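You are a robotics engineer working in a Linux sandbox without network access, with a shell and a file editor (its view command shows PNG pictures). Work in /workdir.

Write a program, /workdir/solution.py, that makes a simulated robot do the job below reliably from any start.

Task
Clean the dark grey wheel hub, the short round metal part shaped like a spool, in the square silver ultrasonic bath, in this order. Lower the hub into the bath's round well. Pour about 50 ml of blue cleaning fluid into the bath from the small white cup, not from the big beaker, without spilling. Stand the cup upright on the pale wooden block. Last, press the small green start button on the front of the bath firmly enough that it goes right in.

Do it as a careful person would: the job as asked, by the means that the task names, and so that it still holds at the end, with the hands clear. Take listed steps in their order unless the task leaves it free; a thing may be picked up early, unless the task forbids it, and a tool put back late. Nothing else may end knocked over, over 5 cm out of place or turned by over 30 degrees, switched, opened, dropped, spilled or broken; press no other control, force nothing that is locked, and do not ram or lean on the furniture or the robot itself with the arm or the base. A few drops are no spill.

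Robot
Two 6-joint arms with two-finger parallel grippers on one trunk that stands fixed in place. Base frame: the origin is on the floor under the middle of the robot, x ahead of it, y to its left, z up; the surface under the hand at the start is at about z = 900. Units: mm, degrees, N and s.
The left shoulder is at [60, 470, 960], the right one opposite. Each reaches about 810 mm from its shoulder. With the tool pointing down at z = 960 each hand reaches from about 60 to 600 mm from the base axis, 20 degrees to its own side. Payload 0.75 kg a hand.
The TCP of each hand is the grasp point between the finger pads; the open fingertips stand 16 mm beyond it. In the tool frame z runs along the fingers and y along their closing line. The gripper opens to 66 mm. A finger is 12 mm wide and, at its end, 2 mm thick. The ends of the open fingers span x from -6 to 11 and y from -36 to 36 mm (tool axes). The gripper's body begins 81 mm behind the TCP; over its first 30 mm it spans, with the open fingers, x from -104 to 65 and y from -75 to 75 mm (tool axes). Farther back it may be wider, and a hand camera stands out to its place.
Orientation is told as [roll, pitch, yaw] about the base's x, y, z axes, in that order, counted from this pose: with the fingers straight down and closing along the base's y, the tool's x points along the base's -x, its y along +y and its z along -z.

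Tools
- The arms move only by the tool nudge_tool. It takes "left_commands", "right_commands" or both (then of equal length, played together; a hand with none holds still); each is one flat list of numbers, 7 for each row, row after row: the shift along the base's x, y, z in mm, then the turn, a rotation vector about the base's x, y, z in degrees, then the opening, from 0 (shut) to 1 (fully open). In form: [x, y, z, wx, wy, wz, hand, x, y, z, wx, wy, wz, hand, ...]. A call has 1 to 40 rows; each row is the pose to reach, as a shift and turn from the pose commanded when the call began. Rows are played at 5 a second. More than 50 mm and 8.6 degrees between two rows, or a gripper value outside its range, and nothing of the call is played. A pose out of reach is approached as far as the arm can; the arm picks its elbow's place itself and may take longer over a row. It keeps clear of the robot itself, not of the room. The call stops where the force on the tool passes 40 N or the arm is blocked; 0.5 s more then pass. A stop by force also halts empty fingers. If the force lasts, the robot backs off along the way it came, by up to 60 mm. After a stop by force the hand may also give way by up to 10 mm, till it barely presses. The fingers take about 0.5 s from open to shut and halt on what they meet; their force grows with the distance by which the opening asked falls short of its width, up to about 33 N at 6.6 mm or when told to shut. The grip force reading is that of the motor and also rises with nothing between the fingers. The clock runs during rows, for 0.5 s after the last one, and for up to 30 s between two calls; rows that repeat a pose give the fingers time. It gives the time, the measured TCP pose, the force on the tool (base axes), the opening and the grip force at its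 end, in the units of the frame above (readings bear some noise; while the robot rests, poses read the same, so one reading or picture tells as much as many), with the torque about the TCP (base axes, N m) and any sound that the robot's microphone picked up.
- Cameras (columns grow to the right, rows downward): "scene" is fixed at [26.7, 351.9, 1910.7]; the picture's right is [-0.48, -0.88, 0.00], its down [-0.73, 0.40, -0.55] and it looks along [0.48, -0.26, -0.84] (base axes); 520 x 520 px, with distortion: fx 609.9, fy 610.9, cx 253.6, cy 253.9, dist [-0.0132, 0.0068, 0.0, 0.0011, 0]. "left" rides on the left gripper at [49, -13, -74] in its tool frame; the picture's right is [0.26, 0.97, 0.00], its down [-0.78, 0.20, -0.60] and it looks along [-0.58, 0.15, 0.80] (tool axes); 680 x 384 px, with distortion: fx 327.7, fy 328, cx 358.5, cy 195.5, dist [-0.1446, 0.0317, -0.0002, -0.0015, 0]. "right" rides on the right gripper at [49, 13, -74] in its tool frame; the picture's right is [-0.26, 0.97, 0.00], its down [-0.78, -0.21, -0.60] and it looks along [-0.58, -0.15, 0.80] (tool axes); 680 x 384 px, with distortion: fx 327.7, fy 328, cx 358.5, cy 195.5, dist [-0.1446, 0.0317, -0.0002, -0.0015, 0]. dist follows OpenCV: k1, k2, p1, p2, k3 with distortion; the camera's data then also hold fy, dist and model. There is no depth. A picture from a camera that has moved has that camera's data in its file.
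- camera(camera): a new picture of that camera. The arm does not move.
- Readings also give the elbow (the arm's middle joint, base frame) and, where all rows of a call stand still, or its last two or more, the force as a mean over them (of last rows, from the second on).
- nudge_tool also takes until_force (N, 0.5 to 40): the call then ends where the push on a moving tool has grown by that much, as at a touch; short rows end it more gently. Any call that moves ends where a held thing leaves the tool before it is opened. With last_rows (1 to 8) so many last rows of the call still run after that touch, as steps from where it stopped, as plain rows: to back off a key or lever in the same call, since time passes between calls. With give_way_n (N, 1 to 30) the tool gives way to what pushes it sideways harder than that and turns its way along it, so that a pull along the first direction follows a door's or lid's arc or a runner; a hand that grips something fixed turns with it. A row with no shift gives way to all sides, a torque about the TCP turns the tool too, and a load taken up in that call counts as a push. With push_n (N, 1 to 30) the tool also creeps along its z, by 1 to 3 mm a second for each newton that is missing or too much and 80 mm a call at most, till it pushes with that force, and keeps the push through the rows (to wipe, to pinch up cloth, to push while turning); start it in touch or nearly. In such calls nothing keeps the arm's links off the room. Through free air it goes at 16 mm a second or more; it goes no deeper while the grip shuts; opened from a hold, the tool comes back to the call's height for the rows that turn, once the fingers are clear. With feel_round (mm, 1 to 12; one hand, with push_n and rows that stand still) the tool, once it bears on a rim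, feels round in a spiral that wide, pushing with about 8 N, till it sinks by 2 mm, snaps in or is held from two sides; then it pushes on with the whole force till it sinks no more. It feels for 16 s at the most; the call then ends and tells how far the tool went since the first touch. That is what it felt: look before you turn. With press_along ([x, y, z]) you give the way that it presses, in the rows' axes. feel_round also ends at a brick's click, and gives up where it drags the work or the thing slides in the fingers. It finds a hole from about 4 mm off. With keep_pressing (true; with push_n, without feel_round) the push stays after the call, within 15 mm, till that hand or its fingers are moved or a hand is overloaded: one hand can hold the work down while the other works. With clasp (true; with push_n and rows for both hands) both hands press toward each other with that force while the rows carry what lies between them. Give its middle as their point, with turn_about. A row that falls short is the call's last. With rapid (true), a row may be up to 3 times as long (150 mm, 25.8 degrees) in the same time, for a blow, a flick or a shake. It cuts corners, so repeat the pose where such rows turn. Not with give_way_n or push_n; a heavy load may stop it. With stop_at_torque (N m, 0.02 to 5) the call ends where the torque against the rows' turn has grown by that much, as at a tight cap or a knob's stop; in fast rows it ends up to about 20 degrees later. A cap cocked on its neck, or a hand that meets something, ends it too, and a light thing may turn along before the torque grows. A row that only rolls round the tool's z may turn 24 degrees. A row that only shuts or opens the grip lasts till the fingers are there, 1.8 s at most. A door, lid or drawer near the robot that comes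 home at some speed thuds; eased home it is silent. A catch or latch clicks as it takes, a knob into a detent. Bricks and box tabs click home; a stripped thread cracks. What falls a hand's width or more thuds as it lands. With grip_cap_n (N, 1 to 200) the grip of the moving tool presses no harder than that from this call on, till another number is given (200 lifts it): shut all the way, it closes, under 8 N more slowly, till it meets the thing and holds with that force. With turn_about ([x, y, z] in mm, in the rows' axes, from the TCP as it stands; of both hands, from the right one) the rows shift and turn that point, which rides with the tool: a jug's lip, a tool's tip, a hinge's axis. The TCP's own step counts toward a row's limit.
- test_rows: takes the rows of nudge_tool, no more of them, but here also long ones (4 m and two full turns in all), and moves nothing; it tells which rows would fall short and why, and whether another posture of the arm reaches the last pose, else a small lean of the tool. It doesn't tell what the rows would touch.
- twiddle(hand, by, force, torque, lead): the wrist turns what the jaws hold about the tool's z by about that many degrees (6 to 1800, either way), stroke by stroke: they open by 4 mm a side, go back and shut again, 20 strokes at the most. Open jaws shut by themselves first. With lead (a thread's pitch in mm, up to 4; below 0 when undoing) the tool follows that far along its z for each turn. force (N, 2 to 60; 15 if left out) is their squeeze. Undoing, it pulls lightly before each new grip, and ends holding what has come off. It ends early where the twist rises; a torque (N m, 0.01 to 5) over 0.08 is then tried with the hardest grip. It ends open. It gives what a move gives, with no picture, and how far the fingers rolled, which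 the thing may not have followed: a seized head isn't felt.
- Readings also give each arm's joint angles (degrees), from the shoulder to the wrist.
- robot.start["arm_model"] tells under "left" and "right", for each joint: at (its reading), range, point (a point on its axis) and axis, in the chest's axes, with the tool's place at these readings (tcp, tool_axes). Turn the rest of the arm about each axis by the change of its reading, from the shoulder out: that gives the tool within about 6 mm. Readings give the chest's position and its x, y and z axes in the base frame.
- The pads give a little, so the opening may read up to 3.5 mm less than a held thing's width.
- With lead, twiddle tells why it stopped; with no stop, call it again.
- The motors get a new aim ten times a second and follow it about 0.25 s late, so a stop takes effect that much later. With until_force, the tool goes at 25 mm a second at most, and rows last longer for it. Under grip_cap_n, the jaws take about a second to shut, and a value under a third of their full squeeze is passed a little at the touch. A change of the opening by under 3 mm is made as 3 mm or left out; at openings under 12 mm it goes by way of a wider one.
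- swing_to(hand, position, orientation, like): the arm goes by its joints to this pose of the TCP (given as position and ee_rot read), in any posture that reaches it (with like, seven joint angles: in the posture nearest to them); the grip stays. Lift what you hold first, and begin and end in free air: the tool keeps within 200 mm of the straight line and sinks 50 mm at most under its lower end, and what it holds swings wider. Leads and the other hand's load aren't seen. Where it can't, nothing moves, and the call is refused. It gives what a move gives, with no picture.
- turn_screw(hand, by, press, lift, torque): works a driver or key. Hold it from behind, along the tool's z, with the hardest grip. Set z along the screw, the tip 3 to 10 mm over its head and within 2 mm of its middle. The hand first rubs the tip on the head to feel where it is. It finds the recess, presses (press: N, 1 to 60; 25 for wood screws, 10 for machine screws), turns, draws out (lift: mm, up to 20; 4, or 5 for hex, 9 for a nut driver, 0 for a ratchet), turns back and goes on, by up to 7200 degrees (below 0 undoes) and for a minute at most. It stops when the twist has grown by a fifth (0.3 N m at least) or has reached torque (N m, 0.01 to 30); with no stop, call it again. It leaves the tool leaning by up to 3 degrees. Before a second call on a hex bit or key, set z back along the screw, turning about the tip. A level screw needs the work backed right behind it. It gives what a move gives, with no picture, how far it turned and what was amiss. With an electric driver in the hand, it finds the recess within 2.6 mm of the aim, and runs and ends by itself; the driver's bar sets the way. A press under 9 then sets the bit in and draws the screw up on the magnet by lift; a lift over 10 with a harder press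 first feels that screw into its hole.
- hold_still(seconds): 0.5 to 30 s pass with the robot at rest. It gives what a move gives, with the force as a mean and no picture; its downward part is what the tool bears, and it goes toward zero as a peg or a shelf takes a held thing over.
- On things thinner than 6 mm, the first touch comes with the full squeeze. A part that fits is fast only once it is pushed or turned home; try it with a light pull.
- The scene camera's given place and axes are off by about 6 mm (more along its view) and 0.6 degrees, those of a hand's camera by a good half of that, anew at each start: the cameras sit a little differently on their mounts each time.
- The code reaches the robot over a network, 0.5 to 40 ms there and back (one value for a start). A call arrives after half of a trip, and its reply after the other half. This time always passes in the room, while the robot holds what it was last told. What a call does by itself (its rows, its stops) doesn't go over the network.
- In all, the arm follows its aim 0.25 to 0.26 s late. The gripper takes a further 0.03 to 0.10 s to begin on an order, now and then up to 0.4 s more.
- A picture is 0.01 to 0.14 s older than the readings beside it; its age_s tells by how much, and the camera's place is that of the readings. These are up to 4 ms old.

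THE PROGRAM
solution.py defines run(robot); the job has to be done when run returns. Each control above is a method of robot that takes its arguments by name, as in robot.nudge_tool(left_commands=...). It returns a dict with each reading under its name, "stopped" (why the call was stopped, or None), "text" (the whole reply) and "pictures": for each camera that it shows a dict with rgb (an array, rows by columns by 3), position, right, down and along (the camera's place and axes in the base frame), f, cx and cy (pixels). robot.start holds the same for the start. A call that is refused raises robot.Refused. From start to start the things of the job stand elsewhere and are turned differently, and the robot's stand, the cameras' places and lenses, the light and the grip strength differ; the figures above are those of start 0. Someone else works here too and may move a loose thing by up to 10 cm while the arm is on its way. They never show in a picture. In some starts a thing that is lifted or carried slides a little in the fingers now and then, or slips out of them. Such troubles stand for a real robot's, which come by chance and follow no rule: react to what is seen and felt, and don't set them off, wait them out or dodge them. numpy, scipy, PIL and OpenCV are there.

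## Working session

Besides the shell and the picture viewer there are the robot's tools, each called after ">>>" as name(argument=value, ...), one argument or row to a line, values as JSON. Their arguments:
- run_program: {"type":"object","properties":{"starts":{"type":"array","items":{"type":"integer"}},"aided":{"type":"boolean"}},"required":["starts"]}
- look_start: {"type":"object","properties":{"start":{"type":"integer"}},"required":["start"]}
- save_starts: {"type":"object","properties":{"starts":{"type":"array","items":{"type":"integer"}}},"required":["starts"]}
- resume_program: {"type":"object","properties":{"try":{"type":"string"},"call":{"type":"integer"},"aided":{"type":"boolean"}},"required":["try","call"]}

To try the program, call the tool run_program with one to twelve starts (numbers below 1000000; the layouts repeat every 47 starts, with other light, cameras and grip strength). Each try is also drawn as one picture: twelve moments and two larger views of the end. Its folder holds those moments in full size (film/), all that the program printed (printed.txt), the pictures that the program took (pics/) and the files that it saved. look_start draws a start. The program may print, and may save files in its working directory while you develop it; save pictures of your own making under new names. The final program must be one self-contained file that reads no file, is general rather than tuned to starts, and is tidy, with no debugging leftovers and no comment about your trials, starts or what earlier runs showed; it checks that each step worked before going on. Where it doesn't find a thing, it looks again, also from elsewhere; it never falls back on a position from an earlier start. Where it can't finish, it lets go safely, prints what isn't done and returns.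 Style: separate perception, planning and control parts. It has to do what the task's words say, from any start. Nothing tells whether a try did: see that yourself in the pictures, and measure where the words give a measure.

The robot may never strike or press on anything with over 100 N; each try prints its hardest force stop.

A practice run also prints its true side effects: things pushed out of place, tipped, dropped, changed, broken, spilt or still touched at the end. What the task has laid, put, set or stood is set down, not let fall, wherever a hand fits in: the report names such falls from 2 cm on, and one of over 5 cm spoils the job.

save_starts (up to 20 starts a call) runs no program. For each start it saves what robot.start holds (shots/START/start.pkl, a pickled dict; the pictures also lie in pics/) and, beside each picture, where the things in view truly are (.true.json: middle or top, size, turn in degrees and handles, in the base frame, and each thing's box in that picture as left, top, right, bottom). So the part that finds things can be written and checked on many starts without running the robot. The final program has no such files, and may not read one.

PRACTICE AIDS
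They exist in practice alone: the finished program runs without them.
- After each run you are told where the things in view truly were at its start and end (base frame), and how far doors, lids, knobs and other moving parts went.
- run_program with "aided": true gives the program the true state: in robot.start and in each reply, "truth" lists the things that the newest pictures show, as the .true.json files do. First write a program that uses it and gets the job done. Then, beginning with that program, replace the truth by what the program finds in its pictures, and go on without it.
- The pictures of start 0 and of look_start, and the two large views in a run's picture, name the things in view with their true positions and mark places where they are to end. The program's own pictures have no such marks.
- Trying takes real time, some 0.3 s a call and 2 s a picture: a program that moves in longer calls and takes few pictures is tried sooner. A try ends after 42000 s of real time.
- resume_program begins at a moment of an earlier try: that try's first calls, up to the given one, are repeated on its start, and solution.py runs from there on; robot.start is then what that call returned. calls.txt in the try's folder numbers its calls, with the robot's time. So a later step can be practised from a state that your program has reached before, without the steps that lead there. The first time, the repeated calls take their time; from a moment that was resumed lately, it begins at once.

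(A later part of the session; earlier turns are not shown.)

```bash
cd /workdir && ls && wc -l src/* && cat src/a_head.py src/b_percep.py
```

```text
dev
old
pics
runs
shots
solution.py
src
start0
tab.py
viz
  117 src/a_head.py
  529 src/b_percep.py
  456 src/c_plan.py
  223 src/d_control.py
  470 src/e_job.py
 1795 total
"""Cleans the wheel hub in the ultrasonic bath.

The hub is lowered into the well, 50 ml are poured in from the cup, the cup is
stood on the wooden block and the start button is pressed.

Parts: geometry, perception (outline models fitted to pictures), planning
(kinematics, clearance, choice of hand poses), control (arm motion, the steps).
Units are mm, degrees, N, s and ml; everything is in the robot's base frame.
"""
import itertools
import math
from dataclasses import dataclass, replace

import cv2
import numpy as np
from scipy.ndimage import map_coordinates
from scipy.optimize import least_squares
from scipy.spatial.transform import Rotation

# ----------------------------------------------------------------------------
# Geometry
# ----------------------------------------------------------------------------

BENCH_Z = 900.0
UP = np.array([0.0, 0.0, 1.0])
TOOL_DOWN = np.diag([-1.0, 1.0, -1.0])

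HUB_RADIUS, HUB_SHOULDER_Z, HUB_TOP_Z, BEARING_RADIUS = 34.0, 45.0, 55.0, 16.0
CUP_FOOT_RADIUS, CUP_RIM_RADIUS, CUP_HEIGHT = 28.2, 34.0, 70.0
CUP_WALL, CUP_FLOOR = 1.5, 2.0
BEAKER_FOOT_RADIUS, BEAKER_RIM_RADIUS, BEAKER_HEIGHT = 43.0, 48.0, 130.0
BLOCK_HALF, BLOCK_HEIGHT = np.array([70.0, 45.0]), 34.0
BATH_HALF, BATH_TOP_Z, BATH_HEIGHT, PANEL_X = 100.0, 138.3, 142.0, -105.0
WELL_RADIUS, WELL_FLOOR_RADIUS, WELL_FLOOR_Z = 87.7, 82.0, 74.3
BUTTON, BUTTON_RADIUS = np.array([-113.0, -65.0, 35.0]), 9.8
DISPLAY_Y, DISPLAY_Z = (-4.4, 65.8), (22.5, 50.7)


def turn(vector):
    """The rotation matrix of a rotation vector in degrees."""
    return Rotation.from_rotvec(np.asarray(vector, float), degrees=True).as_matrix()


def turn_vector(matrix):
    return Rotation.from_matrix(matrix).as_rotvec(degrees=True)


def about_y(angle):
    c, s = math.cos(math.radians(angle)), math.sin(math.radians(angle))
    return np.array([[c, 0.0, s], [0.0, 1.0, 0.0], [-s, 0.0, c]])


def about_z(angle):
    c, s = math.cos(math.radians(angle)), math.sin(math.radians(angle))
    return np.array([[c, -s, 0.0], [s, c, 0.0], [0.0, 0.0, 1.0]])


def bearing_of(vector):
    """The angle of a vector's horizontal part against the base's x."""
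    return math.degrees(math.atan2(vector[1], vector[0]))


def length(vector):
    return float(np.linalg.norm(vector))


def unit(vectors):
    vectors = np.asarray(vectors, float)
    return vectors / np.maximum(np.linalg.norm(vectors, axis=-1, keepdims=True), 1e-9)


def turn_between(start, end):
    """The least rotation that takes one direction to another."""
    axis = np.cross(start, end)
    return turn(unit(axis) * math.degrees(math.atan2(length(axis), np.dot(start, end))))


@dataclass(frozen=True, eq=False)
class Pose:
    at: np.ndarray
    axes: np.ndarray

    def __matmul__(self, other):
        return Pose(self.place(other.at), self.axes @ other.axes)

    def inverse(self):
        return Pose(-self.axes.T @ self.at, self.axes.T)

    def place(self, points):
        """Points of this pose's own frame in the outer frame."""
        return np.asarray(points, float) @ self.axes.T + self.at

    def local(self, points):
        return (np.asarray(points, float) - self.at) @ self.axes

    def shifted(self, shift):
        return Pose(self.at + shift, self.axes)

    def nudged(self, six, pivot):
        """Shifted by six[:3] and turned by six[3:] about a point of its own frame."""
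        axes = turn(six[3:]) @ self.axes
        return Pose(self.place(pivot) + six[:3] - axes @ pivot, axes)

    def upright(self, pivot=(0.0, 0.0, 0.0)):
        """The same pose with its lean taken out, about a point of its own frame."""
        axes = turn_between(self.axes[:, 2], UP) @ self.axes
        return Pose(self.place(pivot) - axes @ pivot, axes)

    @property
    def lean(self):
        return math.degrees(math.acos(np.clip(self.axes[2, 2], -1, 1)))


def standing(x, y, z=BENCH_Z, yaw=0.0):
    return Pose(np.array([x, y, z], float), about_z(yaw))


# ----------------------------------------------------------------------------
# Perception: pictures
# ----------------------------------------------------------------------------

# Colour mixes in which the inner side of an edge is the higher one.
BRIGHT, DARK, WOOD, GREEN, EITHER = range(5)
MIXES = np.array([[0.33, 0.34, 0.33], [-0.33, -0.34, -0.33], [1.2, 0.0, -0.9],
                  [-1.0, 2.0, -1.0], [0.33, 0.34, 0.33]], np.float32)
FAINT_EDGE = 0.02
NOISE_FLOOR = 25.0


class View:
    """A picture with its camera's model and a mask of what the fingers hide."""

    def __init__(self, picture):
        self.rgb = np.asarray(picture["rgb"], np.float32)
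        self.smooth = cv2.GaussianBlur(self.rgb, (0, 0), 0.7)
        u, _, v = np.linalg.svd(np.array([picture[k] for k in ("right", "down", "along")], float).T)
        self.pose = Pose(np.array(picture["position"], float), u @ v)
        self.focal = np.array([picture["f"], picture.get("fy", picture["f"])], float)
        self.centre = np.array([picture["cx"], picture["cy"]], float)
        self.dist = [float(k) for k in picture.get("dist", [0.0] * 5)]
        self.free = np.zeros(self.rgb.shape[:2], np.uint8)
        self.free[3:-3, 3:-3] = 1

    def project(self, points):
        seen = self.pose.local(points)
        depth = np.maximum(seen[..., 2], 1.0)
        x, y = np.clip(seen[..., 0] / depth, -3, 3), np.clip(seen[..., 1] / depth, -3, 3)
        k1, k2, p1, p2, k3 = self.dist
        r = x * x + y * y
        gain = 1 + r * (k1 + r * (k2 + r * k3))
        return np.stack([x * gain + 2 * p1 * x * y + p2 * (r + 2 * x * x),
                         y * gain + p1 * (r + 2 * y * y) + 2 * p2 * x * y], -1) * self.focal + self.centre

    def index(self, pixels):
        """Rows and columns; pixels off the picture go to its masked border."""
        rows, columns = self.free.shape
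        return (np.clip(pixels[..., 1] + 0.5, 0, rows - 1).astype(int),
                np.clip(pixels[..., 0] + 0.5, 0, columns - 1).astype(int))

    def shows(self, pixels):
        return self.free[self.index(pixels)] > 0

    def hide(self, points):
        """Masks the convex hull of these points."""
        hull = cv2.convexHull(np.clip(self.project(points), -5000, 5000).astype(np.int32))
        cv2.fillConvexPoly(self.free, hull, 0)

    def scale(self, point):
        """Pixels per mm at this point."""
        return self.focal[0] / max(length(point - self.pose.at), 40.0)

    def sample(self, pixels):
        """RGB at fractional pixels."""
        where = [pixels[..., 1], pixels[..., 0]]
        return np.stack([map_coordinates(self.smooth[..., k], where, order=1, mode="nearest")
                         for k in range(3)], -1)

    def edge_directions(self, mix, blur):
        """The gradient of a colour mix as complex numbers, of size 1 at clear edges."""
        tone = cv2.GaussianBlur(np.log(self.smooth + NOISE_FLOOR) @ MIXES[mix], (0, 0), blur)
        rows, columns = np.gradient(tone)
        gradient = (columns + 1j * rows) * math.hypot(blur, 1.0)
        return (gradient / np.hypot(np.abs(gradient), 2 * FAINT_EDGE) * self.free).astype(np.complex64)


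# ----------------------------------------------------------------------------
# Perception: outlines
#
# An outline is an array with a row for each sample of a visible edge: the
# point, the edge's direction (inner side to the left, as seen) and the colour
# mix.  The functions take the camera's place in the thing's own frame, whose
# origin is the middle of its foot.
# ----------------------------------------------------------------------------

def ring(radius, z, mix, count=36):
    angles = (np.arange(count) + 0.5) * 2 * np.pi / count
    c, s, one = np.cos(angles), np.sin(angles), np.ones(count)
    return np.c_[radius * c, radius * s, z * one, -s, c, 0 * one, mix * one]


def line(start, end, mix, count):
    start, end = np.array(start, float), np.array(end, float)
    shares = (np.arange(count)[:, None] + 1.0) / (count + 1)
    return np.c_[start + shares * (end - start), np.tile(unit(end - start), (count, 1)), np.full(count, mix)]


def reversed_edge(edge):
    return edge * [1, 1, 1, -1, -1, -1, 1]


def facing(edge, eye, taper=0.0):
    """Which samples of a ring lie on the side of a cone that faces the eye."""
    normals = np.c_[unit(edge[:, :2]), np.full(len(edge), -taper)]
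    return ((eye - edge[:, :3]) * normals).sum(1) > 0


def cone_sides(foot_radius, foot_z, top_radius, top_z, eye, mix, count):
    """The two straight edges that a cone shows."""
    radius_at_eye = foot_radius + (top_radius - foot_radius) * (eye[2] - foot_z) / (top_z - foot_z)
    if radius_at_eye >= length(eye[:2]):
        return np.zeros((0, 7))
    half = math.degrees(math.acos(max(radius_at_eye / length(eye[:2]), -1.0)))
    right, left = (about_z(bearing_of(eye) + a)[:, 0] for a in (half, -half))
    return np.vstack([line(right * foot_radius + UP * foot_z, right * top_radius + UP * top_z, mix, count),
                      line(left * top_radius + UP * top_z, left * foot_radius + UP * foot_z, mix, count)])


def passes_at(points, eye, z):
    """How far from the axis the sight lines of points cross a height; inf if they do not."""
    share = (z - points[:, 2]) / np.maximum(eye[2] - points[:, 2], 1e-6)
    radius = np.linalg.norm(points[:, :2] + share[:, None] * (eye[:2] - points[:, :2]), axis=1)
    return np.where((share > 1e-6) & (share < 1), radius, np.inf)


def hub_outline(eye):
    flange, under = ring(HUB_RADIUS, 42.0, EITHER, 48), ring(HUB_RADIUS, 38.0, EITHER)
    foot = ring(HUB_RADIUS, 4.0, EITHER)
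    shoulder, seat = ring(22.0, HUB_SHOULDER_Z, EITHER, 24), ring(BEARING_RADIUS, HUB_SHOULDER_Z, EITHER, 20)
    outline = np.vstack([
        flange, under[facing(under, eye)], foot, shoulder[facing(shoulder, eye)], seat[facing(seat, eye)],
        cone_sides(21.0, 6.0, 21.0, 36.0, eye, EITHER, 5),
        ring(BEARING_RADIUS, HUB_TOP_Z, EITHER, 20), ring(13.3, HUB_TOP_Z, DARK, 24),
        ring(9.2, HUB_TOP_Z, BRIGHT, 14), ring(6.5, HUB_TOP_Z, DARK, 16)])
    for radius, z in ((21.0, 14), (21.0, 26), (HUB_RADIUS, 38), (HUB_RADIUS, 42), (22.0, HUB_SHOULDER_Z),
                      (BEARING_RADIUS, 50), (BEARING_RADIUS, HUB_TOP_Z)):
        outline = outline[passes_at(outline, eye, z) > radius - 0.3]
    return outline


def vessel_outline(eye, foot_radius, rim_radius, height):
    taper = (rim_radius - foot_radius) / height
    rim, foot = ring(rim_radius, height, BRIGHT, 72), ring(foot_radius, 0.0, EITHER)
    near = facing(rim, eye, taper)
    rim[near, 6] = EITHER
    return np.vstack([rim[~near], rim[near][::2], foot[facing(foot, eye, taper)],
                      cone_sides(foot_radius, 0.0, rim_radius, height, eye, EITHER, 12)])


def cup_outline(eye):
    return vessel_outline(eye, CUP_FOOT_RADIUS, CUP_RIM_RADIUS, CUP_HEIGHT)


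def beaker_outline(eye):
    return vessel_outline(eye, BEAKER_FOOT_RADIUS, BEAKER_RIM_RADIUS, BEAKER_HEIGHT)


def box_sides(half, eye):
    """For each side of a box, counter-clockwise from the -x side: its two foot corners and if it shows."""
    corners = np.array([[-1, 1, 0], [-1, -1, 0], [1, -1, 0], [1, 1, 0]]) * [half[0], half[1], 0.0]
    pairs = zip(corners, np.roll(corners, -1, 0))
    return [(a, b, np.dot(eye - a, np.cross(b - a, UP)) > 0) for a, b in pairs]


def block_outline(eye):
    sides, top, edges = box_sides(BLOCK_HALF, eye), UP * BLOCK_HEIGHT, []
    for k, (a, b, shows) in enumerate(sides):
        count = int(length(b - a) / 7)
        edges.append(line(a + top, b + top, BRIGHT if shows else WOOD, count))
        if shows:
            edges.append(line(a, b, WOOD, count // 2))
        if shows != sides[k - 1][2]:
            edges.append(line(a + top, a, WOOD, 3) if shows else line(a, a + top, WOOD, 3))
    return np.vstack(edges)


def button_outline(eye):
    """In the bath's frame."""
    seat = Pose(np.r_[PANEL_X, BUTTON[1:]], about_y(-90))
    eye, proud = seat.local(eye), PANEL_X - BUTTON[0] - 1
    face, foot = ring(BUTTON_RADIUS - 0.3, proud, GREEN, 24), ring(BUTTON_RADIUS, 0.0, GREEN, 24)
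    outline = np.vstack([face[~facing(face, eye)], foot[facing(foot, eye)]])
    return np.c_[seat.place(outline[:, :3]), outline[:, 3:6] @ seat.axes.T, outline[:, 6]]


def bath_outline(eye):
    """The bath's front faces its own -x."""
    sides, top, edges = box_sides((BATH_HALF, BATH_HALF), eye), UP * BATH_TOP_Z, []
    above = eye[2] > BATH_HEIGHT + 10
    if above:
        floor = ring(WELL_FLOOR_RADIUS, WELL_FLOOR_Z, EITHER, 30)
        edges += [ring(WELL_RADIUS, BATH_HEIGHT, EITHER, 48), floor[passes_at(floor, eye, BATH_HEIGHT) < WELL_RADIUS - 3]]
    for k, (a, b, shows) in enumerate(sides):
        if shows or above:
            edges.append(line(a + top, b + top, DARK if k == 0 and shows and above else EITHER, 20 if k == 0 else 12))
        if shows or sides[k - 1][2]:
            edges.append(line(a + top / 2, a + top, EITHER, 6))
    if sides[0][2]:
        (right, left), (low, high) = DISPLAY_Y, DISPLAY_Z
        corners = [(PANEL_X, y, z) for y, z in ((left, low), (right, low), (right, high), (left, high))]
        edges += [line(corners[k - 1], corners[k], GREEN, 8 if k % 2 else 4) for k in range(4)]
        edges += [line((PANEL_X + 1.5, BATH_HALF, 5.5), (PANEL_X + 1.5, -BATH_HALF, 5.5), BRIGHT, 14), button_outline(eye)]
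    return np.vstack(edges)


def colours_at(view, pose, points):
    pixels = view.project(pose.place(points))
    return view.sample(pixels[view.shows(pixels)])


def any_colour(view, pose):
    return 1.0


def wood_colour(view, pose):
    """How much of the block's top is pale yellow."""
    shares = np.linspace(-0.85, 0.85, 7)
    points = [(x * BLOCK_HALF[0], y * BLOCK_HALF[1], BLOCK_HEIGHT) for x in shares for y in shares]
    red, green, blue = colours_at(view, pose, points).T
    return float(np.mean((blue < 0.85 * red) & (green > 0.66 * red) & (red > 110))) if len(red) else 0.0


def white_rim(radius, height):
    def share(view, pose):
        colours = colours_at(view, pose, ring(radius - 1.5, height - 0.5, BRIGHT)[:, :3])
        white = (colours.min(1) > 0.7 * colours.max(1)) & (colours.max(1) > 80)
        return float(white.mean()) if len(white) else 0.0
    return share


@dataclass(frozen=True)
class Shape:
    name: str
    outline: object
    height: float
    grain: float  # step of the search for it
    colour: object = any_colour
    yaws: tuple = (0.0,)

    @property
    def pivot(self):
        return UP * self.height


HUB = Shape("hub", hub_outline, HUB_TOP_Z, 3.0)
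CUP = Shape("cup", cup_outline, CUP_HEIGHT, 5.0, white_rim(CUP_RIM_RADIUS, CUP_HEIGHT))
BEAKER = Shape("beaker", beaker_outline, BEAKER_HEIGHT, 7.0, white_rim(BEAKER_RIM_RADIUS, BEAKER_HEIGHT))
BLOCK = Shape("block", block_outline, BLOCK_HEIGHT, 9.0, wood_colour, tuple(range(0, 180, 10)))
BATH = Shape("bath", bath_outline, BATH_HEIGHT, 9.0, any_colour, tuple(range(-48, 49, 6)))


# ----------------------------------------------------------------------------
# Perception: finding and fitting
# ----------------------------------------------------------------------------

@dataclass(frozen=True)
class Sighting:
    pose: Pose
    support: float = 0.0  # share of the outline in view that has an edge under it
    in_view: float = 0.0  # share of the outline that the picture can show
    doubt: np.ndarray = None  # how far the pose may be off in each of its six freedoms

    @property
    def evidence(self):
        return self.support * math.sqrt(self.in_view)


def trace(view, pose, outline):
    """The outline's pixels and its inward normals there."""
    pixels = view.project(pose.place(outline[:, :3]))
    along = unit(view.project(pose.place(outline[:, :3] + 0.1 * outline[:, 3:6])) - pixels)
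    return pixels, np.c_[along[:, 1], -along[:, 0]]


def nearest_edges(view, pixels, normals, mixes, reach):
    """Along each normal, the offset in pixels and the strength of the likeliest edge."""
    steps = np.arange(-math.ceil(reach) - 1, math.ceil(reach) + 1.1, 0.5)
    places = pixels[:, None] + steps[None, :, None] * normals[:, None]
    colours = view.sample(places)
    tones = (colours * MIXES[mixes][:, None]).sum(2) / (colours.mean((1, 2))[:, None] + NOISE_FLOOR)
    slopes = (tones[:, 4:] - tones[:, :-4]) / 2
    slopes[mixes == EITHER] = np.abs(slopes[mixes == EITHER])
    steps = steps[2:-2]
    peaks = np.zeros_like(slopes, bool)
    peaks[:, 1:-1] = (slopes[:, 1:-1] >= slopes[:, :-2]) & (slopes[:, 1:-1] > slopes[:, 2:])
    peaks &= view.shows(places[:, 2:-2])
    merit = np.sqrt(np.maximum(slopes, 0)) * peaks * np.exp(-(steps / reach) ** 2)
    best, rows = np.clip(merit.argmax(1), 1, len(steps) - 2), np.arange(len(pixels))
    before, at, after = (slopes[rows, best + k] for k in (-1, 0, 1))
    fraction = np.clip(0.5 * (after - before) / np.maximum(2 * at - before - after, 1e-6), -0.5, 0.5)
    return steps[best] + 0.5 * fraction, np.where(merit.max(1) > 0, at, 0.0)


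def fit(view, outline_of, pivot, guess, spread, reach):
    """Moves a pose till its outline lies on the picture's edges.

    spread is how far the guess may be off in each of its six freedoms (mm and
    degrees), reach how far from the outline edges are looked for at first (pixels).
    """
    six, spread = np.zeros(6), np.array(spread, float)
    for span in [max(reach * 0.7 ** k, 2.0) for k in range(8)]:
        pose = guess.nudged(six, pivot)
        outline = outline_of(pose.local(view.pose.at))
        pixels, normals = trace(view, pose, outline)
        shown = view.shows(pixels)
        if shown.sum() < 12:
            return Sighting(pose, doubt=spread)
        outline, pixels, normals = outline[shown], pixels[shown], normals[shown]
        offsets, strengths = nearest_edges(view, pixels, normals, outline[:, 6].astype(int), span)
        slopes = np.stack([((view.project(guess.nudged(six + 0.05 * step, pivot).place(outline[:, :3])) - pixels)
                            * normals).sum(1) / 0.05 for step in np.eye(6)], 1)
        trust, change = np.clip(strengths / FAINT_EDGE - 0.5, 0, 1.5), np.zeros(6)
        for width in (span, span / 2, span / 3, span / 3):
            weights = 0.3 * trust / (1 + ((offsets - slopes @ change) / width) ** 2) ** 2
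            covariance = np.linalg.inv((slopes.T * weights) @ slopes + np.diag(spread ** -2))
            change = covariance @ ((slopes.T * weights) @ offsets - six * spread ** -2)
        six += change
    tolerance = np.clip(0.35 * view.scale(pose.place(pivot)), 1.0, 1.6)
    hits = (np.abs(offsets - slopes @ change) < tolerance) * np.clip(strengths / FAINT_EDGE - 0.5, 0, 1)
    return Sighting(guess.nudged(six, pivot), float(hits.mean()), float(shown.mean()), np.sqrt(np.diag(covariance)))


def candidates(view, shape, low, high, heights, yaws, count):
    """The upright poses in a rectangle whose outlines best follow the picture's edges."""
    blur = max(0.4 * shape.grain * view.scale(np.r_[(low + high) / 2, heights[0] + shape.height]), 0.5)
    fields = {}
    tile = int(100 / shape.grain)
    xs, ys = (np.arange(a, b + 1, shape.grain) for a, b in zip(low, high))
    scores = np.zeros((len(heights), len(yaws), len(xs), len(ys)), np.float32)
    for h, w, i, j in np.ndindex(len(heights), len(yaws), -(-len(xs) // tile), -(-len(ys) // tile)):
        part = (slice(i * tile, (i + 1) * tile), slice(j * tile, (j + 1) * tile))
        grid = np.stack(np.meshgrid(xs[part[0]], ys[part[1]], [heights[h]], indexing="ij"), -1)[:, :, 0]
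        middle = standing(*grid.mean((0, 1)), yaws[w])
        outline = shape.outline(middle.local(view.pose.at))[::2]
        normals = trace(view, middle, outline)[1] @ [1, -1j]
        rows, columns = view.index(view.project(grid[:, :, None] + outline[:, :3] @ middle.axes.T))
        for mix in np.unique(outline[:, 6]).astype(int):
            if mix not in fields:
                fields[mix] = view.edge_directions(mix, blur)
            chosen = outline[:, 6] == mix
            agreement = fields[mix][rows[..., chosen], columns[..., chosen]] * normals[chosen]
            merit = (agreement ** 2).real if mix == EITHER else agreement.real
            scores[h, w, part[0], part[1]] += merit.sum(2) / len(outline)
    poses = []
    for _ in range(count):
        h, w, i, j = np.unravel_index(scores.argmax(), scores.shape)
        poses.append(standing(xs[i], ys[j], heights[h], yaws[w]))
        scores[:, :, max(i - 2, 0):i + 3, max(j - 2, 0):j + 3] = -1
    return poses


SCENE_SPREAD = (50, 50, 1.5, 0.3, 0.3, 20)
HAND_SPREAD = (50, 50, 12, 3, 3, 20)
HELD_SPREAD = (4, 4, 4, 5, 5, 0.1)
SEEN, SURELY_SEEN = 0.45, 0.8  # bounds for a sighting's support


def refine(view, shape, guess, spread, reach):
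    sighting = fit(view, shape.outline, shape.pivot, guess, spread, reach)
    return replace(sighting, support=sighting.support * min(1.0, shape.colour(view, sighting.pose) / 0.8))


def search(view, shape, low, high, heights, spread, yaws=None):
    """The best sighting of a thing that stands in a rectangle at one of these heights."""
    guesses = candidates(view, shape, np.array(low, float), np.array(high, float), heights, yaws or shape.yaws, 6)
    sightings = [refine(view, shape, guess, spread, 1.5 + 1.2 * shape.grain * view.scale(guess.place(shape.pivot)))
                 for guess in guesses]
    return best_seen(sightings)


def best_seen(sightings):
    return max(sightings, key=lambda sighting: sighting.evidence)


def locate(view, shape, believed, around, spread, yaws=None):
    """A sighting of a standing thing where it is believed to be or, failing that, within some mm of there."""
    sighting = refine(view, shape, believed, spread, 2 + 6 * view.scale(believed.place(shape.pivot)))
    if sighting.support > SURELY_SEEN and sighting.pose.lean < 3.0:
        return sighting
    heights = believed.at[2] + (np.array([0.0, -1.5, 1.5]) * spread[2] if spread[2] > 5 else np.zeros(1))
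    return best_seen([sighting, search(view, shape, believed.at[:2] - around, believed.at[:2] + around, heights, spread, yaws)])


def locate_held(view, shape, tool, grip):
    """A sighting of a thing in the hand, which may have slid down or swung about the fingers' closing line."""
    believed, best = tool @ grip.inverse(), None
    for drop, swing in itertools.product((0, 5), (0, 9, -9, 18, -18)):
        guess = believed.nudged(np.r_[-drop * UP, swing * tool.axes[:, 1]], grip.at)
        sighting = refine(view, shape, guess, HELD_SPREAD, 4 * view.scale(guess.place(shape.pivot)))
        if best is None or sighting.support > best.support + 0.03:
            best = sighting
        if best.support > SURELY_SEEN - 0.1:
            break
    return best


# ----------------------------------------------------------------------------
# Perception: the hand in its own camera
# ----------------------------------------------------------------------------

FULL_OPENING = 66.0
FINGER_TIP_X, FINGER_TIP_Z = (-2.0, 8.5), 16.0
# Corners of a finger in the tool frame, with y counted from its tip's inner face.
FINGER_BLADE = np.array([[-2, 0, 16], [8.5, 0, 16], [8.5, 2.5, 16], [-19.5, 4.6, -35], [21, 4.6, -35],
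                         [21.5, 19, -35], [-19.5, 19, -35]], float)
FINGER_ROOT = np.array([[x, y, z] for y in (1.5, 34.0) for x, z in ((24.5, -38), (29, -48), (29, -62), (-26, -52))])


def finger_points(corners, side, opening):
    return (corners + [0, opening / 2, 0]) * [1, side, 1]


def fingers_outline(opening):
    corners = np.array([[-19.5, 5.0, -35], [-2, 0.4, 16], [8.5, 0.4, 16], [8, 2.3, 16], [17, 13, -20]])
    edges = []
    for side in (1, -1):
        a, b, c, d, e = finger_points(corners, side, opening)
        edge = np.vstack([line(a, b, DARK, 24), line(b, c, DARK, 7), line(d, e, DARK, 20)])
        edges.append(reversed_edge(edge) if side > 0 else edge)
    return np.vstack(edges)


def true_mount(view, tool, opening):
    """Where the camera truly sits on the hand, judged by the open fingers; None if they are unclear."""
    outline, pivot = fingers_outline(opening), tool.local(view.pose.at)
    starts = [tool.shifted(tool.axes @ shift) for shift in np.vstack([np.zeros(3), 5 * np.eye(3), -5 * np.eye(3)])]
    best = max((fit(view, lambda eye: outline, pivot, start, (6, 6, 6, 0.35, 0.35, 0.35), 14) for start in starts),
               key=lambda sighting: sighting.support)
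    return best.pose.inverse() @ view.pose if best.support > 0.55 else None


def hide_fingers(view, tool, opening):
    for side in (1, -1):
        for corners in (FINGER_BLADE, FINGER_ROOT):
            view.hide(tool.place(finger_points(corners, side, opening)))
    view.free = cv2.erode(view.free, np.ones((7, 7), np.uint8))


# ----------------------------------------------------------------------------
# Perception: the fluid in the cup
# ----------------------------------------------------------------------------

def cup_bore(z):
    """The cup's inner radius at a height."""
    return CUP_FOOT_RADIUS - CUP_WALL + (CUP_RIM_RADIUS - CUP_FOOT_RADIUS) * z / CUP_HEIGHT


def cup_lining():
    """Points that cover the inside of the cup."""
    wall = [ring(cup_bore(z), z, 0, 120)[:, :3] for z in np.arange(CUP_FLOOR + 0.5, CUP_HEIGHT - 1, 0.5)]
    floor = [ring(r, CUP_FLOOR, 0, int(4 * r) + 1)[:, :3] for r in np.arange(0.5, cup_bore(0), 1.0)]
    return np.vstack(wall + floor)


def fluid_volume(up, level):
    """The ml in the cup below the plane up . point = level, in the cup's frame."""
    slices = np.linspace(CUP_FLOOR, CUP_HEIGHT, 137)
    z = (slices[1:] + slices[:-1]) / 2
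    radius = cup_bore(z)
    chord = np.clip((level - up[2] * z) / max(length(up[:2]), 1e-6) / radius, -1, 1)
    areas = radius ** 2 * (np.pi - np.arccos(chord) + chord * np.sqrt(1 - chord ** 2))
    return float(areas.sum() * (slices[1] - slices[0]) / 1000)


def volume_kept(tilt):
    """The ml that stay in the cup at this tilt."""
    up = about_y(-tilt) @ UP
    return fluid_volume(up, up @ [cup_bore(CUP_HEIGHT), 0, CUP_HEIGHT])


def tilt_keeping(volume):
    tilts = np.arange(95.0, 0.0, -1.0)
    return float(np.interp(volume, [volume_kept(tilt) + 1e-6 * (95 - tilt) for tilt in tilts], tilts))


@dataclass(frozen=True)
class Fluid:
    up: np.ndarray  # normal of its surface in the cup's frame
    level: float
    misfit: float  # share of the cup's inside that looks otherwise

    @property
    def volume(self):
        return fluid_volume(self.up, self.level)

    @property
    def tilt(self):
        return math.degrees(math.acos(np.clip(self.up[2], -1, 1)))


def measure_fluid(view, cup, up, up_spread):
    """Fits the plane that parts the cup's dark blue inside from its white inside; None if that is hidden.

    up is the expected normal in the cup's frame, up_spread how many degrees it may be off.
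    """
    points = cup_lining()
    pixels = view.project(cup.place(points))
    seen = view.shows(pixels) & (passes_at(points, cup.local(view.pose.at), CUP_HEIGHT) < cup_bore(CUP_HEIGHT) - 2)
    if seen.sum() < 500:
        return None
    points, red = points[seen], view.sample(pixels[seen])[:, 0]
    wet = np.clip((0.55 - red / max(np.percentile(red, 85), 80.0)) / 0.3, 0, 1)
    heights = points @ up
    order = np.argsort(heights)
    level = heights[order][np.cumsum(wet[order] - 0.5).argmax()]
    across = np.linalg.svd(up[None])[2][1:]

    def plane(x):
        return unit(up + np.radians(x[:2]) @ across), x[2]

    def errors(x, softness):
        normal, height = plane(x)
        return np.r_[0.5 + 0.5 * np.tanh((height - points @ normal) / softness) - wet, 0.5 * x[:2] / up_spread]

    x = np.array([0.0, 0.0, level])
    for softness in (3.0, 0.8):
        x = least_squares(errors, x, args=(softness,)).x
    return Fluid(*plane(x), float(np.mean(np.abs(errors(x, 0.8)[:-2]) > 0.6)))


def standing_cup(view, sighting, spread):
    """Sharpens a sighting of the upright cup by its fluid's edge, and measures the fluid."""
    pose, fluid = sighting.pose, None
    for up_spread in (10.0, 1.0, 0.3):
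        fluid = measure_fluid(view, pose, UP, up_spread)
        if fluid is None:
            break
        height = fluid.level / fluid.up[2]
        shore = ring(cup_bore(height), height, DARK, 60)

        def outline(eye):
            return np.vstack([cup_outline(eye), shore[passes_at(shore, eye, CUP_HEIGHT) < cup_bore(CUP_HEIGHT) - 1]])

        pose = fit(view, outline, CUP.pivot, pose, spread, 6).pose
    return replace(sighting, pose=pose), fluid
```

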